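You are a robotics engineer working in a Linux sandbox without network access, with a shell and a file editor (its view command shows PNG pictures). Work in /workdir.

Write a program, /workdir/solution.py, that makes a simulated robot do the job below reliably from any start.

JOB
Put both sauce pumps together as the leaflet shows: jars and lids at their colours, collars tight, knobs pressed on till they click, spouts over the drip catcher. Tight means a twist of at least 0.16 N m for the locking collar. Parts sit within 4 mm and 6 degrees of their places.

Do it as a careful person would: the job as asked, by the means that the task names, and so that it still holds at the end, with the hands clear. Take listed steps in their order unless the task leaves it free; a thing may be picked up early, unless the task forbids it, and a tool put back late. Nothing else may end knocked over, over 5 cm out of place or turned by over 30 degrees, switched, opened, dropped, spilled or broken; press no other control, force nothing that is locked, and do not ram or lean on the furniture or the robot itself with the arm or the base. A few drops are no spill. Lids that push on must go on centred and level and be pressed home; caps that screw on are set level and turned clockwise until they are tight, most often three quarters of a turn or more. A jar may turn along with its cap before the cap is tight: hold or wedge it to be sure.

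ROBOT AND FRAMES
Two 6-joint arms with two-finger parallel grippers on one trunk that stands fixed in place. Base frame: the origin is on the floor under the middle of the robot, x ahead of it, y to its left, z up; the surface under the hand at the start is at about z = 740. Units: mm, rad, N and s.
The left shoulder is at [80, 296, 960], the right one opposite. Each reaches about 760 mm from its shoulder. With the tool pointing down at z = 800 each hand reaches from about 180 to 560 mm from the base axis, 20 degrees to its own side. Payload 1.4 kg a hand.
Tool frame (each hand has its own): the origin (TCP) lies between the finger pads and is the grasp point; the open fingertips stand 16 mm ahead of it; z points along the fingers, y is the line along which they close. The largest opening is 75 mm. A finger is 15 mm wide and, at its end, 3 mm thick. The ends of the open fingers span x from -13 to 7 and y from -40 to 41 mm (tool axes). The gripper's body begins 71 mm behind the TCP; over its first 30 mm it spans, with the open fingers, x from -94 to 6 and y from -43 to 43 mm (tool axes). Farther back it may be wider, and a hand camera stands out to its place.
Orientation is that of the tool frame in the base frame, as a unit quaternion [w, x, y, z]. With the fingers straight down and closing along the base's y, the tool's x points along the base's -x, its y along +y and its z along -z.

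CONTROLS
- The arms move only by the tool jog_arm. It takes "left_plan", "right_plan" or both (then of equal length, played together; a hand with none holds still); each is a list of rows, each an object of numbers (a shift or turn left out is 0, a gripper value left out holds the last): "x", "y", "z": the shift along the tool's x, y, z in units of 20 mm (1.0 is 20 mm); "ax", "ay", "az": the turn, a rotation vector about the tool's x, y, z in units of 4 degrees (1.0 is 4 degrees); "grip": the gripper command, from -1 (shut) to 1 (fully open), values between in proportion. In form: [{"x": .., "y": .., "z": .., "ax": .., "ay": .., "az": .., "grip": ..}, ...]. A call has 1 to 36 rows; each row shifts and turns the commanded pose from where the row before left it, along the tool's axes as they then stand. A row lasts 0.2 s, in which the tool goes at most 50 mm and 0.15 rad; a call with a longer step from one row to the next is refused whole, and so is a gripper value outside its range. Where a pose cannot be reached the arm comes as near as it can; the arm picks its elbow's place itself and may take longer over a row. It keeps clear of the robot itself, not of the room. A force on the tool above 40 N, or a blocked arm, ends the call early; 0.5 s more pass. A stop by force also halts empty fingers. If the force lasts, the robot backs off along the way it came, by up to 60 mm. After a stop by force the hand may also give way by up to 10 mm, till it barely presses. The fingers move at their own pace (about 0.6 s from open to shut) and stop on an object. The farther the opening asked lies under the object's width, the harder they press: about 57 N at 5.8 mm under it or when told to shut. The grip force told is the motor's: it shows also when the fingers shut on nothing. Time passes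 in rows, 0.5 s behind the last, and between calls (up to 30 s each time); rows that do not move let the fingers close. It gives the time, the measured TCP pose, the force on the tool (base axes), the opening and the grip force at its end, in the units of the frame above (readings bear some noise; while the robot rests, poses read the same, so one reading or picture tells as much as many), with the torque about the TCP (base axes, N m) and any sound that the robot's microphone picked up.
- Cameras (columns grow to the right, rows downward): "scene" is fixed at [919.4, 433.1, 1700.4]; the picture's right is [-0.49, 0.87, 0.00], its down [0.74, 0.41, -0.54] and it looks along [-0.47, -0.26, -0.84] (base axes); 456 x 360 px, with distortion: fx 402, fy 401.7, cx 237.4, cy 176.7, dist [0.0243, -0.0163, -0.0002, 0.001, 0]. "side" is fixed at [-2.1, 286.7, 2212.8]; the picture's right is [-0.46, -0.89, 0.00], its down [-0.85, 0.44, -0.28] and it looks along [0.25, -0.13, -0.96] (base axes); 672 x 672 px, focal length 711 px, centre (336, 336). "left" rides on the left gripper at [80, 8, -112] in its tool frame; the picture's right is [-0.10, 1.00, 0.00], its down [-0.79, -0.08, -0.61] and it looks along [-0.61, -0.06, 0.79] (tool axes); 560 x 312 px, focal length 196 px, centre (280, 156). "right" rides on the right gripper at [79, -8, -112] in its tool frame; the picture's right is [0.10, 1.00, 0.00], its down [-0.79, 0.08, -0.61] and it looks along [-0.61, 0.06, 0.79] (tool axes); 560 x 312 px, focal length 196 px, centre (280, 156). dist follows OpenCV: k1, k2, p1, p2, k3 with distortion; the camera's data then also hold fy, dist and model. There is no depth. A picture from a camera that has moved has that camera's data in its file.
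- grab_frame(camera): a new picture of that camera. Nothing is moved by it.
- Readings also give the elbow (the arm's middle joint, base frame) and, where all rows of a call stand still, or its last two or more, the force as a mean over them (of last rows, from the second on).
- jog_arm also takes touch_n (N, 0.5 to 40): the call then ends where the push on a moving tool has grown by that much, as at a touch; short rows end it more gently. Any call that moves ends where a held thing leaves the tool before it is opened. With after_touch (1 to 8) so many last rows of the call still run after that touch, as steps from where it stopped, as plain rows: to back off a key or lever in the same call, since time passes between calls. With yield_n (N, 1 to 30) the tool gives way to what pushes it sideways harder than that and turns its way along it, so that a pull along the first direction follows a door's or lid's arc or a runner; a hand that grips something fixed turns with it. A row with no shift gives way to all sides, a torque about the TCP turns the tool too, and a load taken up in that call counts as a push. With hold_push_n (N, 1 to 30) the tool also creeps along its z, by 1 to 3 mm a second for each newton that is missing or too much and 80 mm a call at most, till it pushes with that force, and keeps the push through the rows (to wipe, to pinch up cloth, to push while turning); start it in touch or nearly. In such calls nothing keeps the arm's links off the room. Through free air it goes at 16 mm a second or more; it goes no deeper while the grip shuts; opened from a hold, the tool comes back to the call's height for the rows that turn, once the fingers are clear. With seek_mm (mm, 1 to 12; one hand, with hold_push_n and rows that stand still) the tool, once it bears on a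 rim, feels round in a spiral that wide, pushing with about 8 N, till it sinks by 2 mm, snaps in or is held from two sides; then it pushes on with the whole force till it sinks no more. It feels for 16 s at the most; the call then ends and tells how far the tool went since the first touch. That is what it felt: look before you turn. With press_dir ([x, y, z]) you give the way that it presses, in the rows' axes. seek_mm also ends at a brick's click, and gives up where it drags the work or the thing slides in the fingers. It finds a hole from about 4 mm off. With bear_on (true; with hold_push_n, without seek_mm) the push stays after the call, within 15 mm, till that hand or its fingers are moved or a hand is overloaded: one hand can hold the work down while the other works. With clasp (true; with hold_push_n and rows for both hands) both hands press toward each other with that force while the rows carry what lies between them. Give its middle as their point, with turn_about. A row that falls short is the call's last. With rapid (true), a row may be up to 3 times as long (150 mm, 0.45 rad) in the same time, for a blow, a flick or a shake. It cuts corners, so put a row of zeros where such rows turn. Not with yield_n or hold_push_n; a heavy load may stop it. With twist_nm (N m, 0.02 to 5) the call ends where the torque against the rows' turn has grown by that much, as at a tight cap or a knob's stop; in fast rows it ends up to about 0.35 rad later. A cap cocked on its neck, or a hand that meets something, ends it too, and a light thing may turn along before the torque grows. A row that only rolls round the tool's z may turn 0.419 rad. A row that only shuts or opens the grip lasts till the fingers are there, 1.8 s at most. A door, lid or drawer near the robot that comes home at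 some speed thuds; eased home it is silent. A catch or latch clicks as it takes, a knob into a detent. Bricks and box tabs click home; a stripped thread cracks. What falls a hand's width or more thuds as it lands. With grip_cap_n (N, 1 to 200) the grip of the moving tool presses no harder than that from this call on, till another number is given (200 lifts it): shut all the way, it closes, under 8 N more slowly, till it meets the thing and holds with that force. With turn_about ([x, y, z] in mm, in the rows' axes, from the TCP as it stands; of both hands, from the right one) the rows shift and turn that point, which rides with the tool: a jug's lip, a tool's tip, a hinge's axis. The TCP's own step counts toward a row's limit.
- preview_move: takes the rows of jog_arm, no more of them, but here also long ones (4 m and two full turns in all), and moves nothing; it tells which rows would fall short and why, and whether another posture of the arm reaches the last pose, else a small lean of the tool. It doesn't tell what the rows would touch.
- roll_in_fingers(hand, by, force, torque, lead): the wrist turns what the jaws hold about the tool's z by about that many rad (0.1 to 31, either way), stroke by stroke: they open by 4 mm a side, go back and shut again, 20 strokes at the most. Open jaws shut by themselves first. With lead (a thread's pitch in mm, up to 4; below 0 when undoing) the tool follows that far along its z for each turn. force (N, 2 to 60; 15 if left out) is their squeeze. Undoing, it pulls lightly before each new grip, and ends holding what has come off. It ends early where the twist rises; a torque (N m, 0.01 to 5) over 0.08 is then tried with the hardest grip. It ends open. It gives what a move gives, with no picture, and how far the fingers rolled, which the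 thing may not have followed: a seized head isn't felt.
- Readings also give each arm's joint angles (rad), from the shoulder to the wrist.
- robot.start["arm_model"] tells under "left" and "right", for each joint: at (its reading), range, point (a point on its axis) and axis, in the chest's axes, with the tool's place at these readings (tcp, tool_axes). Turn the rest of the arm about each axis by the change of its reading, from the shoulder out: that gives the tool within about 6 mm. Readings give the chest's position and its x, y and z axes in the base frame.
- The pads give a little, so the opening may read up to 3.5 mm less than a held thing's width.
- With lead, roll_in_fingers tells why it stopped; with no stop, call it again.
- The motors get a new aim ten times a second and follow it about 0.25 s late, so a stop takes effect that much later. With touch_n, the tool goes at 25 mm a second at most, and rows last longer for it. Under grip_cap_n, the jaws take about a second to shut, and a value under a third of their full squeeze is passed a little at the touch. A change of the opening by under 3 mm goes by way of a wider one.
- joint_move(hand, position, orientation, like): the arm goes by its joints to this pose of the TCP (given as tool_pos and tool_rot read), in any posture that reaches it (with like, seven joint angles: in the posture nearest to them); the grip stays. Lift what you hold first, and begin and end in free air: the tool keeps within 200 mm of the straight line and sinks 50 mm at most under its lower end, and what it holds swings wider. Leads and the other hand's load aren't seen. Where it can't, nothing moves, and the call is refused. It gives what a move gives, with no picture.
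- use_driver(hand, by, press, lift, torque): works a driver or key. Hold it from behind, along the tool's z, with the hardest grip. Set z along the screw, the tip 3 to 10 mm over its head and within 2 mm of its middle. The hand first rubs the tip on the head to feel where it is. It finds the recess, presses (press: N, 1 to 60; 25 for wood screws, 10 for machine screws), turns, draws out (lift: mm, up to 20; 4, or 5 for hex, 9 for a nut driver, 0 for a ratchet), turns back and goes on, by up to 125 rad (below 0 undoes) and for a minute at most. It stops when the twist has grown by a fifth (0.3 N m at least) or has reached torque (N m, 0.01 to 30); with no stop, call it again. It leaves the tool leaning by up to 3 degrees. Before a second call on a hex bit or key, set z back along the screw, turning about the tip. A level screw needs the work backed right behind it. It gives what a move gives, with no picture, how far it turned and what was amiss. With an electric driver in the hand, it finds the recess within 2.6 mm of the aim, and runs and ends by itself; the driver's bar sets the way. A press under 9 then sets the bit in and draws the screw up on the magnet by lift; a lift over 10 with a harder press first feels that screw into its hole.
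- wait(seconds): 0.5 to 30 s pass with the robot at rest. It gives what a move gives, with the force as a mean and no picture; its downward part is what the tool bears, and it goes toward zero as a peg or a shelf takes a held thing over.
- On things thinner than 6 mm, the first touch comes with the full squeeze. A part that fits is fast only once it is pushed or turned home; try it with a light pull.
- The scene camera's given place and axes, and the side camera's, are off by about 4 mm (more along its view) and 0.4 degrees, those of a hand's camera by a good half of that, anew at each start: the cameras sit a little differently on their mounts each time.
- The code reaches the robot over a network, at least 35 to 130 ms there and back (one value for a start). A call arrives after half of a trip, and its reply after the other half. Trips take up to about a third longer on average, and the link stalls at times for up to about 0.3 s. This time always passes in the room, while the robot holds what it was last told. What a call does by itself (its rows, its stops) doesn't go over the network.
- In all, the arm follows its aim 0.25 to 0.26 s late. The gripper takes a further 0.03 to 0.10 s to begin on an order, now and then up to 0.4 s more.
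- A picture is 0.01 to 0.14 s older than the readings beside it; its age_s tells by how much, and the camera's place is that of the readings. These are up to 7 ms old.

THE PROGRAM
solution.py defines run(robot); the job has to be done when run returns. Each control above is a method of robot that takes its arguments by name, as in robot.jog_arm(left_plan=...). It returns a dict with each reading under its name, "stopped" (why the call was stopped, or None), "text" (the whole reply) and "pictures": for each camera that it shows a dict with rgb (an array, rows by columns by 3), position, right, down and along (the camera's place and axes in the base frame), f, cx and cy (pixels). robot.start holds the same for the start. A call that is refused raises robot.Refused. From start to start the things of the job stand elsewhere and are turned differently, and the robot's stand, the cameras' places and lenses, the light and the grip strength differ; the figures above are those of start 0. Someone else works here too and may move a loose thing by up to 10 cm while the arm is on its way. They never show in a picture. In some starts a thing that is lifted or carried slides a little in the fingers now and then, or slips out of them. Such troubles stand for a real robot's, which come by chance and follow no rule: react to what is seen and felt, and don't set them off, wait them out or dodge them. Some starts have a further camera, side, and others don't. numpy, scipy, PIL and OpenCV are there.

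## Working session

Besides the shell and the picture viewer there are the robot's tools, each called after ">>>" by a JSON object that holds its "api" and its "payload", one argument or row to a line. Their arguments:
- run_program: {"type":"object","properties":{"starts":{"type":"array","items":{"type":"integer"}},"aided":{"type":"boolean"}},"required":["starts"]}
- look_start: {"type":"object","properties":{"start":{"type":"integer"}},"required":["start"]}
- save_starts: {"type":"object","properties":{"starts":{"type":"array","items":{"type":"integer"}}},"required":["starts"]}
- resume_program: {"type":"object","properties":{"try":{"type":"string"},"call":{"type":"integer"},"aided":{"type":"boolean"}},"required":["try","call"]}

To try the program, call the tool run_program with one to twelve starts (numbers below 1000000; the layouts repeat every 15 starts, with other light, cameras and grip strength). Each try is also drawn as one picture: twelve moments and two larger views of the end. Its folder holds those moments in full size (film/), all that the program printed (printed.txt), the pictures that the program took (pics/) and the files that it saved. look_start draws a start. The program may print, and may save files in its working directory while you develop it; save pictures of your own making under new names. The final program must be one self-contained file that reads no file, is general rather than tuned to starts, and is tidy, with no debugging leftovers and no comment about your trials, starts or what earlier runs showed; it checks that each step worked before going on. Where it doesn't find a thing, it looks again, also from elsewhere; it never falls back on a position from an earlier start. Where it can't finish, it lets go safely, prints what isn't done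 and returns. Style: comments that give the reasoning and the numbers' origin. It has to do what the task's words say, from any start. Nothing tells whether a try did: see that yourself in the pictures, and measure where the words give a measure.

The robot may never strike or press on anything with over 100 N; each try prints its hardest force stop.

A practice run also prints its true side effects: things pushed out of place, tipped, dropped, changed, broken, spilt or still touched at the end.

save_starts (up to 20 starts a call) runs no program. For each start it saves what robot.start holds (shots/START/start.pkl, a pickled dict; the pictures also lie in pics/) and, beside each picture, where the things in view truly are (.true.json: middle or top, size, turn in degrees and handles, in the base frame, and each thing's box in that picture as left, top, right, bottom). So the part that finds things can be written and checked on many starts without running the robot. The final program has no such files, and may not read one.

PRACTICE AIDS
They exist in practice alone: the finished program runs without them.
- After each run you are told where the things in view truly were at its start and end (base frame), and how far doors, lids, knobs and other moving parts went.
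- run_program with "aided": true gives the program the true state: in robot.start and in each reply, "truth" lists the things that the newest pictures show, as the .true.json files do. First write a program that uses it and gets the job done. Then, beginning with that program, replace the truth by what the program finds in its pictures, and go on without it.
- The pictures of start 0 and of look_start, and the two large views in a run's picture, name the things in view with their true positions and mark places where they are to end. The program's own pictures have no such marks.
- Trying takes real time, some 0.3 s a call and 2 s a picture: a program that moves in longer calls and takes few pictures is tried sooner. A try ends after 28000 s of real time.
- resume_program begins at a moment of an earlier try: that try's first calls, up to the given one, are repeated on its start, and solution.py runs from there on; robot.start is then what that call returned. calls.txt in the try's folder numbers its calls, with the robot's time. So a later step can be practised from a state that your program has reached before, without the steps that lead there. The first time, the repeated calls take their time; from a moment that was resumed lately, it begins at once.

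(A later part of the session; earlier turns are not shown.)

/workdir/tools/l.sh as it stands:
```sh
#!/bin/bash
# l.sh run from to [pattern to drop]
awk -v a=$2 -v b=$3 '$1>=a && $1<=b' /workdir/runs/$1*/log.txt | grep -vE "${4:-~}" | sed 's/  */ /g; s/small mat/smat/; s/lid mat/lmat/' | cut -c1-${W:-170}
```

>>> {"api": "run_program", "payload": {
  "starts": [0,1,2,4,7,8,9,13],
  "aided": true
}}

```text
start 0: the program ran to its end; ended at 1173 s after 732 calls; force stops 0; side effects: none; picture: runs/030_start0/film.png
truly, at the start (base frame, mm): pump stand middle [486.0, 165.0, 766.0], turned -90.0 degrees; drip catcher middle [278.0, 525.0, 756.0], turned 87.0 degrees; red sauce jar middle [419.0, 478.0, 790.0], turned -86.0 degrees; pump body middle [596.0, 551.0, 799.0], turned -44.0 degrees; red jar lid middle [370.0, 349.0, 764.0], turned -86.0 degrees; valve ball middle [479.0, -95.0, 755.0], turned 65.0 degrees; pump spring middle [364.0, 69.0, 750.0], turned -178.0 degrees; pump plunger middle [550.0, -5.0, 792.0], turned -90.0 degrees; pump spout middle [468.0, -153.0, 756.0], turned -76.0 degrees; yellow sauce jar middle [413.0, 569.0, 790.0], turned -86.0 degrees; pump body middle [542.0, 435.0, 800.0], turned 87.0 degrees; yellow jar lid middle [513.0, 359.0, 764.0], turned -86.0 degrees; valve ball middle [331.0, 99.0, 747.0], turned -24.0 degrees; pump spring middle [661.0, -107.0, 762.0], turned -80.0 degrees; pump plunger middle [550.0, -75.0, 792.0], turned -90.0 degrees; pump spout middle [588.0, -263.0, 748.0], turned 105.0 degrees
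truly, at the end (base frame, mm): pump stand middle [378.0, 137.0, 766.0], turned -87.0 degrees; drip catcher middle [319.0, 132.0, 756.0], turned -86.0 degrees; red sauce jar middle [406.0, 188.0, 790.0], turned -87.0 degrees; pump body middle [413.0, 88.0, 804.0], turned -87.0 degrees; red jar lid middle [406.0, 188.0, 837.0], turned -88.0 degrees; valve ball middle [433.0, 89.0, 767.0], turned -19.0 degrees; pump spring middle [426.0, 189.0, 800.0], turned 109.0 degrees; pump plunger middle [427.0, 189.0, 867.0], turned -75.0 degrees; pump spout middle [346.0, 185.0, 853.0], turned -87.0 degrees; yellow sauce jar middle [412.0, 88.0, 790.0], turned -87.0 degrees; pump body middle [407.0, 188.0, 804.0], turned -88.0 degrees; yellow jar lid middle [412.0, 87.0, 837.0], turned -87.0 degrees; valve ball middle [428.0, 188.0, 767.0], turned 55.0 degrees; pump spring middle [433.0, 89.0, 800.0], turned -68.0 degrees; pump plunger middle [433.0, 89.0, 867.0], turned -119.0 degrees; pump spout middle [353.0, 84.0, 853.0], turned -86.0 degrees

start 1: the program ran to its end; ended at 1157 s after 715 calls; force stops 0; side effects: none; picture: runs/030_start1/film.png
truly, at the start (base frame, mm): pump stand middle [558.0, 174.0, 766.0], turned -89.0 degrees; drip catcher middle [377.0, 505.0, 757.0], turned -90.0 degrees; red sauce jar middle [489.0, 528.0, 790.0], turned -19.0 degrees; pump body middle [620.0, 633.0, 797.0], turned 38.0 degrees; red jar lid middle [420.0, 345.0, 764.0], turned -90.0 degrees; valve ball middle [365.0, 114.0, 747.0], turned -93.0 degrees; pump spring middle [360.0, 152.0, 762.0], turned -72.0 degrees; pump plunger middle [600.0, -5.0, 792.0], turned -90.0 degrees; pump spout middle [566.0, -183.0, 756.0], turned 14.0 degrees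; yellow sauce jar middle [485.0, 676.0, 782.0], turned 142.0 degrees; pump body middle [671.0, 499.0, 796.0], turned -4.0 degrees; yellow jar lid middle [563.0, 345.0, 764.0], turned -90.0 degrees; valve ball middle [467.0, -23.0, 755.0], turned -2.0 degrees; pump spring middle [495.0, -90.0, 770.0], turned 102.0 degrees; pump plunger middle [600.0, -75.0, 792.0], turned -90.0 degrees; pump spout middle [616.0, -327.0, 748.0], turned 175.0 degrees
truly, at the end (base frame, mm): pump stand middle [423.0, 166.0, 766.0], turned -86.0 degrees; drip catcher middle [364.0, 161.0, 756.0], turned -86.0 degrees; red sauce jar middle [451.0, 217.0, 790.0], turned -86.0 degrees; pump body middle [456.0, 119.0, 804.0], turned -88.0 degrees; red jar lid middle [449.0, 217.0, 837.0], turned -87.0 degrees; valve ball middle [471.0, 217.0, 767.0], turned -52.0 degrees; pump spring middle [469.0, 217.0, 800.0], turned 63.0 degrees; pump plunger middle [600.0, -5.0, 792.0], turned -90.0 degrees; pump spout middle [566.0, -183.0, 756.0], turned 14.0 degrees; yellow sauce jar middle [457.0, 118.0, 790.0], turned 93.0 degrees; pump body middle [450.0, 217.0, 804.0], turned -86.0 degrees; yellow jar lid middle [456.0, 118.0, 837.0], turned -88.0 degrees; valve ball middle [476.0, 119.0, 767.0], turned 40.0 degrees; pump spring middle [470.0, 218.0, 845.0], turned 171.0 degrees; pump plunger middle [600.0, -75.0, 792.0], turned -90.0 degrees; pump spout middle [616.0, -327.0, 748.0], turned 175.0 degrees
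A spring could not be seen in its place, but it went in by feel and lies nowhere else.
Not done: spring (yellow), plunger (red), plunger (yellow), collar (red), collar (yellow), knob (red), knob (yellow), spout (red), spout (yellow); no way was found to move the spring

start 2: the program ran to its end; ended at 1077 s after 698 calls; force stops 0; side effects: none; picture: runs/030_start2/film.png
truly, at the start (base frame, mm): pump stand middle [432.0, 181.0, 766.0], turned -87.0 degrees; drip catcher middle [277.0, 505.0, 757.0], turned -90.0 degrees; red sauce jar middle [365.0, 505.0, 790.0], turned -162.0 degrees; pump body middle [490.0, 655.0, 792.0], turned -79.0 degrees; red jar lid middle [320.0, 345.0, 764.0], turned -90.0 degrees; valve ball middle [326.0, -313.0, 747.0], turned 97.0 degrees; pump spring middle [245.0, 73.0, 750.0], turned -7.0 degrees; pump plunger middle [500.0, -5.0, 792.0], turned -90.0 degrees; pump spout middle [661.0, -211.0, 748.0], turned -14.0 degrees; yellow sauce jar middle [334.0, 685.0, 782.0], turned -6.0 degrees; pump body middle [609.0, 470.0, 792.0], turned -20.0 degrees; yellow jar lid middle [463.0, 345.0, 764.0], turned -90.0 degrees; valve ball middle [280.0, 85.0, 747.0], turned 26.0 degrees; pump spring middle [302.0, 62.0, 750.0], turned -176.0 degrees; pump plunger middle [500.0, -75.0, 792.0], turned -90.0 degrees; pump spout middle [580.0, -342.0, 748.0], turned 50.0 degrees
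truly, at the end (base frame, mm): pump stand middle [386.0, 146.0, 766.0], turned -86.0 degrees; drip catcher middle [328.0, 140.0, 756.0], turned -86.0 degrees; red sauce jar middle [414.0, 198.0, 790.0], turned -85.0 degrees; pump body middle [413.0, 198.0, 804.0], turned -85.0 degrees; red jar lid middle [414.0, 199.0, 837.0], turned -85.0 degrees; valve ball middle [443.0, 99.0, 767.0], turned 115.0 degrees; pump spring middle [433.0, 200.0, 800.0], turned -103.0 degrees; pump plunger middle [501.0, -6.0, 792.0], turned -90.0 degrees; pump spout middle [661.0, -211.0, 748.0], turned -14.0 degrees; yellow sauce jar middle [421.0, 98.0, 790.0], turned -86.0 degrees; pump body middle [422.0, 98.0, 804.0], turned -86.0 degrees; yellow jar lid middle [423.0, 99.0, 837.0], turned -85.0 degrees; valve ball middle [432.0, 199.0, 767.0], turned -102.0 degrees; pump spring middle [433.0, 200.0, 845.0], turned 75.0 degrees; pump plunger middle [501.0, -76.0, 792.0], turned -90.0 degrees; pump spout middle [580.0, -342.0, 748.0], turned 50.0 degrees
A spring could not be seen in its place, but it went in by feel and lies nowhere else.
Not done: spring (yellow), plunger (red), plunger (yellow), collar (red), collar (yellow), knob (red), knob (yellow), spout (red), spout (yellow); no way was found to move the spring

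start 4: the program ran to its end; ended at 1039 s after 670 calls; force stops 0; side effects: none; picture: runs/030_start4/film.png
truly, at the start (base frame, mm): pump stand middle [521.0, 51.0, 766.0], turned -175.0 degrees; drip catcher middle [377.0, 405.0, 757.0], turned -90.0 degrees; red sauce jar middle [477.0, 333.0, 790.0], turned 104.0 degrees; pump body middle [704.0, 566.0, 792.0], turned 158.0 degrees; red jar lid middle [420.0, 245.0, 764.0], turned -90.0 degrees; valve ball middle [504.0, -297.0, 755.0], turned -96.0 degrees; pump spring middle [505.0, -157.0, 770.0], turned -100.0 degrees; pump plunger middle [600.0, -105.0, 792.0], turned -90.0 degrees; pump spout middle [577.0, -265.0, 782.0], turned -90.0 degrees; yellow sauce jar middle [521.0, 507.0, 790.0], turned 123.0 degrees; pump body middle [634.0, 367.0, 800.0], turned -172.0 degrees; yellow jar lid middle [563.0, 245.0, 764.0], turned -90.0 degrees; valve ball middle [356.0, -212.0, 755.0], turned 100.0 degrees; pump spring middle [313.0, -245.0, 762.0], turned 88.0 degrees; pump plunger middle [600.0, -175.0, 792.0], turned -90.0 degrees; pump spout middle [643.0, -308.0, 752.0], turned 158.0 degrees
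truly, at the end (base frame, mm): pump stand middle [404.0, 84.0, 766.0], turned -172.0 degrees; drip catcher middle [404.0, 142.0, 762.0], turned -172.0 degrees; red sauce jar middle [458.0, 59.0, 790.0], turned 8.0 degrees; pump body middle [358.0, 46.0, 804.0], turned -172.0 degrees; red jar lid middle [456.0, 57.0, 837.0], turned -172.0 degrees; valve ball middle [361.0, 25.0, 767.0], turned -69.0 degrees; pump spring middle [459.0, 37.0, 800.0], turned 2.0 degrees; pump plunger middle [600.0, -105.0, 792.0], turned -90.0 degrees; pump spout middle [577.0, -265.0, 782.0], turned -90.0 degrees; yellow sauce jar middle [357.0, 46.0, 790.0], turned 8.0 degrees; pump body middle [457.0, 58.0, 804.0], turned -172.0 degrees; yellow jar lid middle [358.0, 47.0, 837.0], turned -172.0 degrees; valve ball middle [459.0, 38.0, 767.0], turned 108.0 degrees; pump spring middle [459.0, 37.0, 845.0], turned 96.0 degrees; pump plunger middle [600.0, -175.0, 792.0], turned -90.0 degrees; pump spout middle [643.0, -308.0, 752.0], turned 158.0 degrees
Not done: spring (yellow), plunger (red), plunger (yellow), collar (red), collar (yellow), knob (red), knob (yellow), spout (red), spout (yellow); no way was found to move the spring

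start 7: the program ran to its end; ended at 1088 s after 677 calls; force stops 0; side effects: none; picture: runs/030_start7/film.png
truly, at the start (base frame, mm): pump stand middle [437.0, 67.0, 766.0], turned -93.0 degrees; drip catcher middle [256.0, 412.0, 757.0], turned -103.0 degrees; red sauce jar middle [384.0, 382.0, 790.0], turned -93.0 degrees; pump body middle [506.0, 412.0, 800.0], turned -170.0 degrees; red jar lid middle [321.0, 260.0, 764.0], turned -93.0 degrees; valve ball middle [502.0, -63.0, 747.0], turned 16.0 degrees; pump spring middle [230.0, -296.0, 762.0], turned 163.0 degrees; pump plunger middle [500.0, -105.0, 792.0], turned -90.0 degrees; pump spout middle [557.0, -296.0, 756.0], turned -69.0 degrees; yellow sauce jar middle [423.0, 547.0, 782.0], turned 95.0 degrees; pump body middle [596.0, 355.0, 792.0], turned -152.0 degrees; yellow jar lid middle [464.0, 253.0, 764.0], turned -93.0 degrees; valve ball middle [486.0, -415.0, 747.0], turned -9.0 degrees; pump spring middle [268.0, -410.0, 750.0], turned -4.0 degrees; pump plunger middle [500.0, -175.0, 792.0], turned -90.0 degrees; pump spout middle [616.0, -403.0, 748.0], turned -115.0 degrees
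truly, at the end (base frame, mm): pump stand middle [339.0, 59.0, 766.0], turned -90.0 degrees; drip catcher middle [279.0, 58.0, 756.0], turned 90.0 degrees; red sauce jar middle [371.0, 110.0, 790.0], turned -90.0 degrees; pump body middle [372.0, 110.0, 804.0], turned -90.0 degrees; red jar lid middle [372.0, 110.0, 837.0], turned -90.0 degrees; pump spring middle [392.0, 110.0, 800.0], turned 135.0 degrees; pump plunger middle [501.0, -106.0, 792.0], turned -90.0 degrees; pump spout middle [558.0, -297.0, 755.0], turned -135.0 degrees; yellow sauce jar middle [371.0, 9.0, 790.0], turned 89.0 degrees; pump body middle [370.0, 9.0, 804.0], turned -92.0 degrees; yellow jar lid middle [371.0, 10.0, 837.0], turned -92.0 degrees; pump spring middle [392.0, 110.0, 845.0], turned 63.0 degrees; pump plunger middle [501.0, -176.0, 792.0], turned -90.0 degrees; pump spout middle [616.0, -403.0, 748.0], turned -115.0 degrees; locking collar middle [328.0, -256.0, 757.0], turned -115.0 degrees; pump knob middle [404.0, -279.0, 760.0], turned 77.0 degrees
A spring could not be seen in its place, but it went in by feel and lies nowhere else.
Not done: spring (yellow), plunger (red), plunger (yellow), collar (red), collar (yellow), knob (red), knob (yellow), spout (red), spout (yellow); no way was found to move the spring

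start 8: the program ran to its end; ended at 1064 s after 660 calls; force stops 0; side effects: none; picture: runs/030_start8/film.png
truly, at the start (base frame, mm): pump stand middle [387.0, 100.0, 766.0], turned -89.0 degrees; drip catcher middle [262.0, 465.0, 757.0], turned -82.0 degrees; red sauce jar middle [366.0, 443.0, 790.0], turned -82.0 degrees; pump body middle [560.0, 553.0, 797.0], turned -114.0 degrees; red jar lid middle [326.0, 312.0, 764.0], turned -82.0 degrees; valve ball middle [300.0, -167.0, 755.0], turned -2.0 degrees; pump spring middle [210.0, -60.0, 762.0], turned -169.0 degrees; pump plunger middle [500.0, -55.0, 792.0], turned -90.0 degrees; pump spout middle [510.0, -242.0, 756.0], turned 90.0 degrees; yellow sauce jar middle [344.0, 593.0, 788.0], turned 43.0 degrees; pump body middle [633.0, 441.0, 792.0], turned 70.0 degrees; yellow jar lid middle [467.0, 331.0, 764.0], turned -82.0 degrees; valve ball middle [543.0, -136.0, 755.0], turned -8.0 degrees; pump spring middle [350.0, -259.0, 770.0], turned -105.0 degrees; pump plunger middle [500.0, -125.0, 792.0], turned -90.0 degrees; pump spout middle [525.0, -334.0, 752.0], turned 97.0 degrees
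truly, at the end (base frame, mm): pump stand middle [350.0, 92.0, 766.0], turned -87.0 degrees; drip catcher middle [291.0, 88.0, 756.0], turned -87.0 degrees; red sauce jar middle [378.0, 143.0, 790.0], turned -87.0 degrees; pump body middle [384.0, 43.0, 804.0], turned -87.0 degrees; red jar lid middle [378.0, 142.0, 837.0], turned -88.0 degrees; valve ball middle [405.0, 44.0, 767.0], turned -87.0 degrees; pump plunger middle [503.0, -63.0, 792.0], turned -91.0 degrees; pump spout middle [510.0, -247.0, 756.0], turned 89.0 degrees; yellow sauce jar middle [384.0, 43.0, 790.0], turned 93.0 degrees; pump body middle [378.0, 142.0, 804.0], turned -88.0 degrees; yellow jar lid middle [384.0, 42.0, 837.0], turned -87.0 degrees; valve ball middle [398.0, 142.0, 767.0], turned 177.0 degrees; pump spring middle [397.0, 143.0, 845.0], turned -132.0 degrees; pump plunger middle [502.0, -133.0, 792.0], turned -90.0 degrees; pump spout middle [532.0, -341.0, 752.0], turned 132.0 degrees; locking collar middle [252.0, -203.0, 757.0], turned -53.0 degrees
A spring could not be seen in its place, but it went in by feel and lies nowhere else.
Not done: spring (yellow), plunger (red), plunger (yellow), collar (red), collar (yellow), knob (red), knob (yellow), spout (red), spout (yellow); the spring was lost from sight

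start 9: the program ran to its end; ended at 1062 s after 677 calls; force stops 0; side effects: none; picture: runs/030_start9/film.png
truly, at the start (base frame, mm): pump stand middle [383.0, 66.0, 766.0], turned -87.0 degrees; drip catcher middle [313.0, 415.0, 757.0], turned 97.0 degrees; red sauce jar middle [405.0, 383.0, 790.0], turned -175.0 degrees; pump body middle [562.0, 472.0, 800.0], turned 167.0 degrees; red jar lid middle [363.0, 282.0, 764.0], turned -86.0 degrees; valve ball middle [527.0, 3.0, 747.0], turned -145.0 degrees; pump spring middle [579.0, 122.0, 762.0], turned 27.0 degrees; pump plunger middle [550.0, -105.0, 792.0], turned -90.0 degrees; pump spout middle [519.0, -240.0, 756.0], turned -116.0 degrees; yellow sauce jar middle [382.0, 586.0, 787.0], turned 10.0 degrees; pump body middle [701.0, 387.0, 792.0], turned -169.0 degrees; yellow jar lid middle [506.0, 292.0, 764.0], turned -86.0 degrees; valve ball middle [678.0, -222.0, 747.0], turned -173.0 degrees; pump spring middle [552.0, -58.0, 762.0], turned 155.0 degrees; pump plunger middle [550.0, -175.0, 792.0], turned -90.0 degrees; pump spout middle [471.0, -360.0, 752.0], turned 170.0 degrees
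truly, at the end (base frame, mm): pump stand middle [369.0, 83.0, 766.0], turned -89.0 degrees; drip catcher middle [309.0, 81.0, 756.0], turned 91.0 degrees; red sauce jar middle [399.0, 133.0, 790.0], turned -89.0 degrees; pump body middle [399.0, 133.0, 804.0], turned -90.0 degrees; red jar lid middle [398.0, 132.0, 837.0], turned -90.0 degrees; valve ball middle [419.0, 132.0, 767.0], turned 22.0 degrees; pump spring middle [419.0, 133.0, 800.0], turned 152.0 degrees; pump plunger middle [550.0, -105.0, 792.0], turned -90.0 degrees; pump spout middle [519.0, -240.0, 756.0], turned -116.0 degrees; yellow sauce jar middle [400.0, 34.0, 790.0], turned -89.0 degrees; pump body middle [399.0, 33.0, 804.0], turned -89.0 degrees; yellow jar lid middle [399.0, 34.0, 837.0], turned -89.0 degrees; valve ball middle [420.0, 34.0, 767.0], turned -143.0 degrees; pump spring middle [420.0, 133.0, 845.0], turned 45.0 degrees; pump plunger middle [550.0, -175.0, 792.0], turned -90.0 degrees; pump spout middle [471.0, -360.0, 752.0], turned 170.0 degrees
A spring could not be seen in its place, but it went in by feel and lies nowhere else.
Not done: spring (yellow), plunger (red), plunger (yellow), collar (red), collar (yellow), knob (red), knob (yellow), spout (red), spout (yellow); no spring is to be seen

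start 13: the program ran to its end; ended at 980 s after 602 calls; force stops 0; side effects: none; picture: runs/030_start13/film.png
truly, at the start (base frame, mm): pump stand middle [296.0, 118.0, 766.0], turned -18.0 degrees; drip catcher middle [183.0, 488.0, 755.0], turned 87.0 degrees; red sauce jar middle [327.0, 420.0, 790.0], turned -90.0 degrees; pump body middle [606.0, 552.0, 792.0], turned 152.0 degrees; red jar lid middle [270.0, 295.0, 764.0], turned -90.0 degrees; valve ball middle [174.0, -32.0, 747.0], turned -65.0 degrees; pump spring middle [220.0, -382.0, 762.0], turned 52.0 degrees; pump plunger middle [450.0, -55.0, 792.0], turned -90.0 degrees; pump spout middle [505.0, -190.0, 754.0], turned 164.0 degrees; yellow sauce jar middle [288.0, 636.0, 782.0], turned -71.0 degrees; pump body middle [484.0, 437.0, 800.0], turned 152.0 degrees; yellow jar lid middle [413.0, 295.0, 764.0], turned -90.0 degrees; valve ball middle [266.0, -60.0, 755.0], turned -174.0 degrees; pump spring middle [498.0, 159.0, 762.0], turned -12.0 degrees; pump plunger middle [450.0, -125.0, 792.0], turned -90.0 degrees; pump spout middle [483.0, -320.0, 750.0], turned 121.0 degrees
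truly, at the end (base frame, mm): pump stand middle [296.0, 118.0, 766.0], turned -18.0 degrees; drip catcher middle [278.0, 60.0, 756.0], turned -19.0 degrees; red sauce jar middle [258.0, 163.0, 790.0], turned 162.0 degrees; pump body middle [353.0, 131.0, 804.0], turned -18.0 degrees; red jar lid middle [258.0, 163.0, 837.0], turned -18.0 degrees; valve ball middle [174.0, -32.0, 747.0], turned -65.0 degrees; pump spring middle [220.0, -382.0, 762.0], turned 52.0 degrees; pump plunger middle [450.0, -55.0, 792.0], turned -90.0 degrees; pump spout middle [505.0, -190.0, 754.0], turned 164.0 degrees; yellow sauce jar middle [352.0, 132.0, 790.0], turned 162.0 degrees; pump body middle [259.0, 162.0, 804.0], turned -19.0 degrees; yellow jar lid middle [352.0, 131.0, 837.0], turned -18.0 degrees; valve ball middle [265.0, 182.0, 767.0], turned 158.0 degrees; pump spring middle [498.0, 159.0, 762.0], turned -12.0 degrees; pump plunger middle [450.0, -125.0, 792.0], turned -90.0 degrees; pump spout middle [483.0, -320.0, 750.0], turned 121.0 degrees
Not done: ball (yellow), spring (red), spring (yellow), plunger (red), plunger (yellow), collar (red), collar (yellow), knob (red), knob (yellow), spout (red), spout (yellow); no way was found to move the ball
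```

```bash
cd /workdir; grep -E "MOUTH|GLINT" runs/030_*/log.txt | sed 's/runs.030_//; s/.log.txt//; s/  */ /g' | cut -c1-100; for s in 0 1 2 4 7 8 9 13; do echo == $s; grep -E "TROUBLE|FOUND|stopped in.*force|Trace" runs/030_start$s/log.txt | cut -c1-110 | head -9; done
```

```text
start0: 292 421 GLINT 4.19 [ -0.4 20. 261.8]
start0: 311 450 GLINT 3.82 [ 1.3 19.4 262.8]
start0: 345 514 MOUTH 0.09 32.13 [0. 0. 0.][0. 0. 0.]
start0: 374 568 MOUTH 0.27 41.98 [ 0. -0. 0.][-0. 0. -0.]
start1: 394 639 GLINT 3.38 [ 0.8 19.6 263.9]
start1: 412 664 GLINT 4.29 [ 3.1 18. 264.9]
start1: 435 697 MOUTH 0.70 41.09 [ -0.1 -0.6 -22.2][ 1.5 -0.2 -0. ]
start1: 493 787 MOUTH 0.64 39.74 [ -0.1 -0.3 -21.1][ 0.7 -0.2 -0. ]
start13: 444 728 GLINT 3.75 [ 1. 21.5 262.5]
start2: 296 428 GLINT 4.44 [ 0.4 20.4 263.2]
start2: 314 461 GLINT 3.94 [ -0.1 20.9 261.5]
start2: 339 501 MOUTH 0.86 40.38 [ -0.7 -0. -23. ][ 0.1 -1.8 0. ]
start2: 550 841 MOUTH 0.59 45.01 [ -0.6 0.1 -17.3][-0.1 -1.3 -0. ]
start4: 300 474 GLINT 2.78 [ -2.8 20.8 265.8]
start4: 318 495 GLINT 2.85 [ 1.1 19.3 261.9]
start4: 338 518 MOUTH 0.79 37.61 [ 0.4 0.1 -25.5][-0.2 1. -0. ]
start4: 410 630 MOUTH 0.32 60.21 [0. 0. 0.][ 0. -0. -0.]
start7: 239 364 GLINT 2.83 [ -1.1 17.5 263.6]
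start7: 259 390 GLINT 2.28 [ 1.7 22.6 261.7]
start7: 288 439 MOUTH 0.84 37.07 [ 0.2 -0.4 -25. ][1. 0.8 0. ]
start7: 376 594 MOUTH 0.45 44.53 [ 0. 0. -11.6][-0. -0.1 -0. ]
start8: 226 357 GLINT 4.17 [ 3.6 18.3 265.5]
start8: 248 392 GLINT 2.78 [ 0.8 22.1 263.7]
start8: 269 424 MOUTH 0.90 43.79 [ -0.9 0.7 -16.2][-1.5 -2. 0. ]
start8: 377 604 MOUTH 0.57 46.50 [ 0.1 -0. -14.6][0. 0.4 0. ]
start9: 256 382 GLINT 3.72 [ 0. 21. 264.1]
start9: 275 416 GLINT 2.82 [ -0. 19.8 257.7]
start9: 302 454 MOUTH 0.92 43.27 [ -0.4 0.7 -13.6][-1.4 -1. -0. ]
start9: 379 585 MOUTH 0.64 49.16 [ -0. 0.1 -13.6][0.2 0.1 0. ]
== 0
  40   57 FOUND in 26 missing [] loose redjar(417,478)t0 yellowjar(411,571)t0 redlid(367,350)t0 yellowlid(510,
 108  185 TROUBLE the red jar was lost from sight
 146  231 FOUND in 7 missing [] loose yellowjar(411,570)t1 redlid(367,350)t0 yellowlid(510,359)t0 stand(374,13
 322  472 TROUBLE the left hand does not get at the spring
 681 1105 TROUBLE the spout was not passed over: the left arm finds no way
== 1
  40   59 FOUND in 23 missing [] loose redjar(494,526)t0 yellowjar(490,676)t0 redlid(423,343)t0 yellowlid(567,
 165  270 TROUBLE the stand was lost from sight
 209  337 FOUND in 5 missing [] loose redlid(424,343)t0 yellowlid(568,342)t0 stand(426,164)t0 body(628,632)t6 
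 246  397 TROUBLE the stand was lost from sight
 290  458 FOUND in 5 missing [] loose redlid(424,343)t0 yellowlid(568,342)t0 stand(426,164)t0 body(393,475)t0 
 435  697 TROUBLE the spring sticks in the mouth of the barrel
 435  697 TROUBLE no way was found to move the spring
 471  749 FOUND in 10 missing [] loose stand(426,165)t0 collar(329,-204)t15 collar(366,-137)t2 knob(475,-360)t
 493  787 TROUBLE the spring sticks in the mouth of the barrel
== 2
  40   59 FOUND in 69 missing ['body'] loose redjar(367,504)t0 yellowjar(336,682)t0 redlid(321,345)t0 yellowli
 172  269 TROUBLE no body is to be seen
 210  317 FOUND in 5 missing [] loose redlid(322,347)t0 yellowlid(465,346)t0 stand(388,147)t0 collar(271,-282)
 339  501 TROUBLE the spring sticks in the mouth of the barrel
 339  501 TROUBLE no way was found to move the spring
 377  555 FOUND in 13 missing ['spring'] loose stand(389,148)t1 collar(270,-282)t14 collar(273,-167)t0 knob(39
 414  615 FOUND in 10 missing [] loose stand(388,147)t1 collar(271,-281)t15 collar(273,-166)t1 knob(392,-352)t
 414  615 TROUBLE no way was found to move the spring
 451  674 FOUND in 10 missing [] loose stand(388,148)t1 collar(271,-282)t15 collar(273,-167)t1 knob(392,-352)t
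== 4
  40   59 FOUND in 27 missing [] loose redjar(473,333)t0 yellowjar(516,508)t9 redlid(416,244)t0 yellowlid(559,
  79  144 TROUBLE the red jar was lost from sight
 117  191 FOUND in 10 missing [] loose yellowjar(516,507)t9 redlid(415,243)t0 yellowlid(559,243)t0 stand(399,8
 207  342 TROUBLE the left arm finds no way
 338  518 TROUBLE the spring sticks in the mouth of the barrel
 338  518 TROUBLE no way was found to move the spring
 377  572 FOUND in 8 missing [] loose stand(399,81)t0 collar(527,-455)t0 collar(386,-260)t0 knob(461,-260)t0 k
 410  630 TROUBLE no way was found to move the spring
 447  682 FOUND in 8 missing ['spring'] loose stand(399,81)t0 collar(527,-455)t0 collar(386,-259)t0 knob(461,-
== 7
  40   56 FOUND in 33 missing [] loose redjar(378,384)t0 yellowjar(417,551)t1 redlid(314,261)t0 yellowlid(457,
 216  327 TROUBLE the right hand does not get at the ball
 288  439 TROUBLE the spring sticks in the mouth of the barrel
 288  439 TROUBLE no way was found to move the spring
 327  495 FOUND in 11 missing [] loose stand(334,59)t0 collar(323,-257)t0 collar(284,-331)t0 knob(399,-278)t0 
 376  594 TROUBLE the spring sticks in the mouth of the barrel
 376  594 TROUBLE no way was found to move the spring
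 415  653 FOUND in 10 missing ['spring'] loose stand(333,60)t0 collar(323,-256)t0 collar(285,-331)t1 knob(399,
 452  710 FOUND in 7 missing ['spring'] loose stand(333,60)t0 collar(323,-256)t0 collar(285,-330)t1 knob(399,-
== 8
  40   60 FOUND in 31 missing [] loose redjar(347,449)t1 yellowjar(323,600)t5 redlid(309,318)t0 yellowlid(450,
 269  424 TROUBLE the spring sticks in the mouth of the barrel
 269  424 TROUBLE no way was found to move the spring
 307  478 FOUND in 11 missing [] loose stand(336,94)t1 collar(242,-198)t2 collar(314,-402)t0 knob(393,-227)t0 
 307  478 TROUBLE no way was found to move the spring
 346  543 FOUND in 10 missing [] loose stand(337,94)t0 collar(242,-198)t2 collar(315,-401)t0 knob(393,-227)t0 
 377  604 TROUBLE the spring sticks in the mouth of the barrel
 377  604 TROUBLE no way was found to move the spring
 416  662 FOUND in 10 missing ['spring'] loose stand(337,95)t0 collar(242,-198)t2 collar(315,-402)t1 knob(393,
== 9
  40   57 FOUND in 35 missing [] loose redjar(407,381)t0 yellowjar(386,587)t4 redlid(363,280)t0 yellowlid(506,
 302  454 TROUBLE the spring sticks in the mouth of the barrel
 302  454 TROUBLE no way was found to move the spring
 340  507 FOUND in 10 missing [] loose stand(367,80)t0 collar(346,-420)t0 collar(319,-292)t0 knob(435,-236)t0 
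 379  585 TROUBLE the spring sticks in the mouth of the barrel
 379  585 TROUBLE no way was found to move the spring
 417  637 FOUND in 13 missing ['spring'] loose stand(367,80)t0 collar(346,-419)t0 collar(319,-292)t0 knob(435,
 454  698 FOUND in 9 missing ['spring'] loose stand(368,80)t0 collar(346,-418)t0 collar(320,-291)t0 knob(435,-
 454  698 TROUBLE no spring is to be seen
== 13
  40   57 FOUND in 60 missing [] loose redjar(331,422)t0 yellowjar(296,638)t0 redlid(271,300)t0 yellowlid(418,
  47   96 TROUBLE the catcher was lost from sight
  85  144 FOUND in 13 missing [] loose redjar(341,420)t0 yellowjar(303,639)t0 redlid(282,295)t0 yellowlid(425,
 132  229 TROUBLE the left arm finds no way
 252  421 TROUBLE the left arm was stopped: out of reach
 258  434 TROUBLE the ball was lost from sight
 296  483 FOUND in 7 missing [] loose stand(307,118)t0 collar(185,-267)t13 collar(210,-200)t2 knob(358,-233)t0
 302  504 TROUBLE the ball was lost from sight
 339  554 FOUND in 5 missing [] loose stand(306,118)t0 collar(185,-267)t13 collar(211,-200)t2 knob(358,-232)t0
```

```bash
cd /workdir; W=150 bash tools/l.sh 030_start0 70 150 'MARK|<<|~' | cut -c1-150; echo; W=150 bash tools/l.sh 030_start4 40 150 'MARK|~'
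```

```text
 71 127 fit smat:0.80/195/s1.2 ball:0.62/48/s0.5
 74 130 fit smat:0.62/285/s2.1 stand:0.70/456/s1.1
 74 130 change [-0.3 -0.3 0.2][ 0. -0.1 0.2]
 75 133 at [0.8 1.7 1.6]
 76 133 fit smat:0.63/155/s2.1 stand:0.67/450/s2.1
 76 133 seen [0.8 1. 1.9]
 77 134 settled [-0.4 -0.1 0.7]
 79 140 drawn [27.7 2.4 0.3] [ 7.7 0.7 -9.5]
 83 143 fit smat:0.60/306/s0.8 stand:0.71/446/s1.7
 83 143 stand [-2.1 31.7 1.1][ 0.1 -0.2 3.3]
 83 143 LEG catcher [277.9 526.8 746.9] left True False 0.70 2.00
 86 149 fit lmat:0.52/19/s0.9! catcher:0.70/293/s0.6
 86 149 change [-0.2 1. -0.2][0. 0.1 0.6]
 87 152 at [ 0.4 -3.6 -0.1]
 88 152 fit lmat:0.51/12/s1.2! catcher:0.70/245/s1.8
 88 152 seen [-0. -3. -0.9]
 90 154 settled [ 0.5 -1.2 -0.3]
 91 155 width 2.00 2.00 56.60
 93 156 fit lmat:0.46/13/s0.5! catcher:0.72/214/s1.2
 93 156 in hand [0.1 0.3 0.1][ 0.2 0.7 -0.3]
 95 164 fit smat:0.57/206/s2.0 stand:0.62/462/s1.3 catcher:0.70/213/s1.2
 97 165 fit smat:0.55/216/s2.3 stand:0.64/462/s1.2 catcher:0.72/212/s0.3
 99 168 over [-0.8 -0.8 3.5]
 100 169 sank -4 [ 0.1 -0.3 4.2] [-0.1 -1.1 6.9]
 101 177 circled [ 1.5 -1. 4.2] [ 1. -3.7 5.3]
 103 180 HEARD set()
 104 180 fit smat:0.60/231/s1.2 stand:0.64/463/s0.7 catcher:0.45/288/s1.4
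 104 180 SITS 0.45 288.32 [-1. -2.9 -0. ][ 0.2 -0.5 -0.6]
 104 180 LEG red jar [416.5 478.4 747.4] left True False 0.00 53.40
 107 185 fit lmat:0.58/135/s0.9 red jar:0.14/380/s1.9!
 108 185 fit lmat:0.58/133/s0.3 red jar:0.20/360/s1.5!
 108 185 TROUBLE the red jar was lost from sight
 146 231 FOUND in 7 missing [] loose yellowjar(411,570)t1 redlid(367,350)t0 yellowlid(510,359)t0 stand(374,137)t0 body(539,435)t0 body(594,551)t9 coll
 146 231 LEG red jar [374.5 430.6 748.6] left True False 0.00 53.40
 150 242 fit lmat:0.62/225/s1.2 red jar:0.59/382/s0.9
 150 242 change [0.1 0.5 0.1][-0. 0.1 0.3]

 40 59 FOUND in 27 missing [] loose redjar(473,333)t0 yellowjar(516,508)t9 redlid(416,244)t0 yellowlid(559,244)t0 stand(517,49)t0 catcher(372,403)t0 b
 44 91 fit smat:0.51/172/s1.2 stand:0.68/437/s1.0
 44 91 change [-1.1 -1.1 0.4][ 0. -0. -0.1]
 45 94 at [ 3.8 -1.7 4.8]
 46 94 fit smat:0.56/53/s1.9 stand:0.70/437/s1.2
 46 94 seen [ 4.7 -2. 4.4]
 50 98 settled [-0.8 0.5 -1.3]
 52 104 drawn [3.6 0.8 3.4] [ 8.5 -3.3 -7.6]
 56 107 fit lmat:0.00/0! stand:0.71/438/s1.6
 56 107 stand [-4.3 -1.3 1.6][0.1 0.1 3. ]
 56 107 LEG catcher [371.6 402.8 747.8] left True False 0.70 2.00
 59 115 fit lmat:0.57/135/s2.2 catcher:0.62/333/s0.8
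 59 115 change [-0.7 0.7 -0.1][-0.1 0. 0.9]
 60 118 at [-2.8 -0.3 -1. ]
 61 118 fit lmat:0.59/116/s1.0 catcher:0.68/294/s2.7
 61 118 seen [-2.5 -0.5 -1.8]
 62 119 settled [ 0.2 -0.9 0.3]
 63 120 width 1.90 2.00 59.60
 65 121 fit lmat:0.67/95/s1.0 catcher:0.70/220/s0.8
 65 121 in hand [ 0.5 -0.1 0.3][0.3 0.4 0.3]
 67 126 fit lmat:0.72/161/s0.8 stand:0.68/466/s2.1 catcher:0.72/220/s0.6
 69 127 fit lmat:0.70/147/s0.8 stand:0.67/466/s0.9 catcher:0.69/222/s3.0
 70 129 over [-0.3 0.4 3.1]
 71 130 sank -4 [ 1.7 0.1 10.1] [-1.8 -0.7 5.8]
 72 138 circled [ 7.2 -1. 9.4] [ 4.4 -1.6 3.7]
 74 141 HEARD set()
 75 141 fit lmat:0.56/212/s0.7 stand:0.68/467/s1.2 catcher:0.54/250/s2.0
 75 141 SITS 0.54 250.41 [ 3. -3.4 0.1][ 0.8 -0.1 0.6]
 75 141 LEG red jar [473.2 332.6 748.1] left True False 0.10 53.40
 78 144 fit lmat:0.49/163/s2.5 red jar:0.16/375/s1.9!
 79 144 fit lmat:0.47/163/s0.6 red jar:0.16/376/s0.9!
 79 144 TROUBLE the red jar was lost from sight
 117 191 FOUND in 10 missing [] loose yellowjar(516,507)t9 redlid(415,243)t0 yellowlid(559,243)t0 stand(399,82)t0 body(631,367)t0 body(700,567)t0 coll
 117 191 LEG red jar [530. 397. 748.1] left True False 0.10 53.40
 121 204 fit lmat:0.68/123/s1.3 red jar:0.58/376/s0.6
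 121 204 change [ 0.6 -0.6 -0.2][-0. -0. 0.2]
 122 207 at [-0.7 -0.1 0.2]
 123 207 fit lmat:0.54/86/s1.8 red jar:0.53/344/s2.1
 123 207 seen [-0.4 -1.1 -0.3]
 123 207 settled [-0.4 -1.1 -0.3]
 124 208 width 53.60 53.40 59.40
 126 210 fit lmat:0.57/89/s0.7 red jar:0.54/292/s0.6
 126 210 in hand [1.6 0. 2.9][ 0.1 0.6 -0.1]
 128 214 fit smat:0.71/71/s0.9 stand:0.50/463/s2.2 red jar:0.53/291/s0.9
 130 216 fit smat:0.64/56/s1.0 stand:0.48/462/s1.1 red jar:0.53/292/s0.4
 130 216 over [ 0.4 -0.1 2.6]
 131 217 sank 33 [-0.7 -0. -1.4] [-0.2 0.5 0.5]
 132 219 sank 24 [-1.1 0.4 -3.9] [ 1.5 -1.1 0.6]
 133 220 sank -4 [-1.9 -0.8 5. ] [ 2.4 -0.6 4.3]
 135 223 HEARD set()
 136 223 fit lmat:0.00/0! stand:0.50/463/s1.3 red jar:0.54/343/s1.1
 136 223 SITS 0.54 342.70 [ 1.2 -0.9 -0.8][-0.1 -0.4 0.3]
 136 223 LEG yellow jar [515. 500.9 747.8] left True False 0.30 53.40
 139 228 fit lmat:0.63/77/s2.0 yellow jar:0.55/358/s1.3
 139 228 change [-0.2 0.7 -0.2][ 0.1 -0.1 0. ]
 140 230 at [-1.6 -0.5 1.7]
 141 230 fit lmat:0.67/51/s1.6 yellow jar:0.54/319/s1.2
 141 230 seen [-1.3 -0.1 1.9]
 144 234 settled [-0.3 0.4 -0.1]
 145 236 width 53.60 53.40 58.60
 147 237 fit lmat:0.61/62/s1.0 yellow jar:0.57/281/s1.3
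 147 237 in hand [0.8 0.1 0.9][-0.2 0.9 -0.3]
 149 242 fit smat:0.54/221/s1.5 stand:0.68/208/s0.8 yellow jar:0.54/280/s1.3
```

```bash
cd /workdir; ls; wc -l src/*.py; ls runs | tail -20
```

```text
build.py
dev.json
exp
pics
runs
shots
solution.py
src
start0
tools
view
   222 src/arm.py
    99 src/dev.py
    42 src/explore_lib.py
    81 src/filter.py
   278 src/find.py
    83 src/grips.py
    86 src/hand.py
    91 src/job.py
   196 src/kin.py
    96 src/parts.py
   352 src/plan.py
    75 src/seats.py
   140 src/shape.py
   479 src/skills.py
   319 src/view.py
   206 src/world.py
    42 src/x1.py
    69 src/x2.py
    59 src/x3.py
  3015 total
025_start10
025_start11
025_start12
025_start13
025_start14
025_start4
025_start8
025_start9
026_start11
027_start11
028_start11
029_start11
030_start0
030_start1
030_start13
030_start2
030_start4
030_start7
030_start8
030_start9
```

```bash
cd /workdir; cat src/job.py
```

```text
# ---------------------------------------------------------------- the job

class Job(Worker):
    """Works down the leaflet. What is to be done next is always read from how things stand, so that after a mishap
    the hands are freed, the table is looked over if need be, and the work simply goes on."""

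    def __init__(self, robot):
        super().__init__(robot)
        self.sited = False

    def to_do(self):
        """The leaflet's steps that are still open, as a part's name, its pump's colour and its parent, if that is in place."""
        def on(parent, name):
            return next((t for t in self.world.named(name) if parent and t.parent is parent), None)

        stand = next(iter(self.world.named('stand')), None)
        steps = [] if on(stand, 'catcher') else [('catcher', '', stand)]
        for part in ('jar', 'body', 'lid', 'ball', 'spring', 'plunger', 'collar', 'knob', 'spout'):
            for colour in ('red', 'yellow'):
                jar = on(stand, colour + ' jar')
                body = on(jar, 'body')
                name = f'{colour} {part}' if part in ('jar', 'lid') else part
                parent = {'jar': stand, 'body': jar, 'knob': on(body, 'plunger')}.get(part, body)
                if not on(parent, name) or part == 'collar' and not on(parent, name).tight:
                    steps.append((name, colour, parent))
        return steps

    def site_stand(self, stand):
        goal, in_way = stand_site(self.world)
        if in_way:
            self.planner.kept_free = [between(stand.T, goal, k / 3) for k in range(4)]
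            return self.bring(in_way[0], None)
        self.planner.kept_free = []
        if (goal != stand.T).any():
            self.draw_stand(goal)
        self.sited = True

    def advance(self):
        self.trying = None
        self.free_hands()
        if self.in_doubt:
            return self.take_stock()
        name, colour, parent = self.to_do()[0]
        parts = [t for t in self.world.named(name) if t.parent in (None, parent)]
        if not parts or not parent:
            self.in_doubt = True
            raise Trouble(f'no {name if parent else "stand"} is to be seen')
        if not self.sited:
            return self.site_stand(parent)
        seat = seat_for(name, parent, self.world.red_side * (1 if colour == 'red' else -1))
        part = min(parts, key=lambda t: (not t.parent, np.linalg.norm((t.T - parent.T @ seat.local)[:2, 3])))
        if part.parent:
            self.screw(part)
        elif not seat.drop and seat.holds(part):  # a later look has shown that it does sit right
            seat.take(self.world, part)
        else:
            self.bring(part, seat)

    def finish(self):
        """Sets down what is still held and takes the hands clear; each of these is tried twice."""
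        for act in [self.free_hands] * 2 + [lambda arm=arm: self.park(arm) for arm in self.world.arms.values()] * 2:
            try:
                act()
            except Trouble as trouble:
                print('While clearing the hands:', trouble)

    def do(self):
        mishaps = []
        for _ in range(120):
            if not self.to_do() or len(mishaps) > 20 or self.surveys > 9:
                break
            try:
                self.advance()
            except Trouble as trouble:
                note('TROUBLE', trouble)
                mishaps.append(str(trouble))
                if self.trying:
                    self.trying[0].failures.append(self.trying[1])
                if isinstance(trouble, Lost):
                    self.world.lose(trouble.thing)
                    self.in_doubt = True
            mark(self)
        self.finish()
        if self.to_do():
            print('Not done:', ', '.join(f'{name} ({colour})' if colour else name for name, colour, _ in self.to_do()) + ';', mishaps[-1])


def run(robot):
    Job(robot).do()
```

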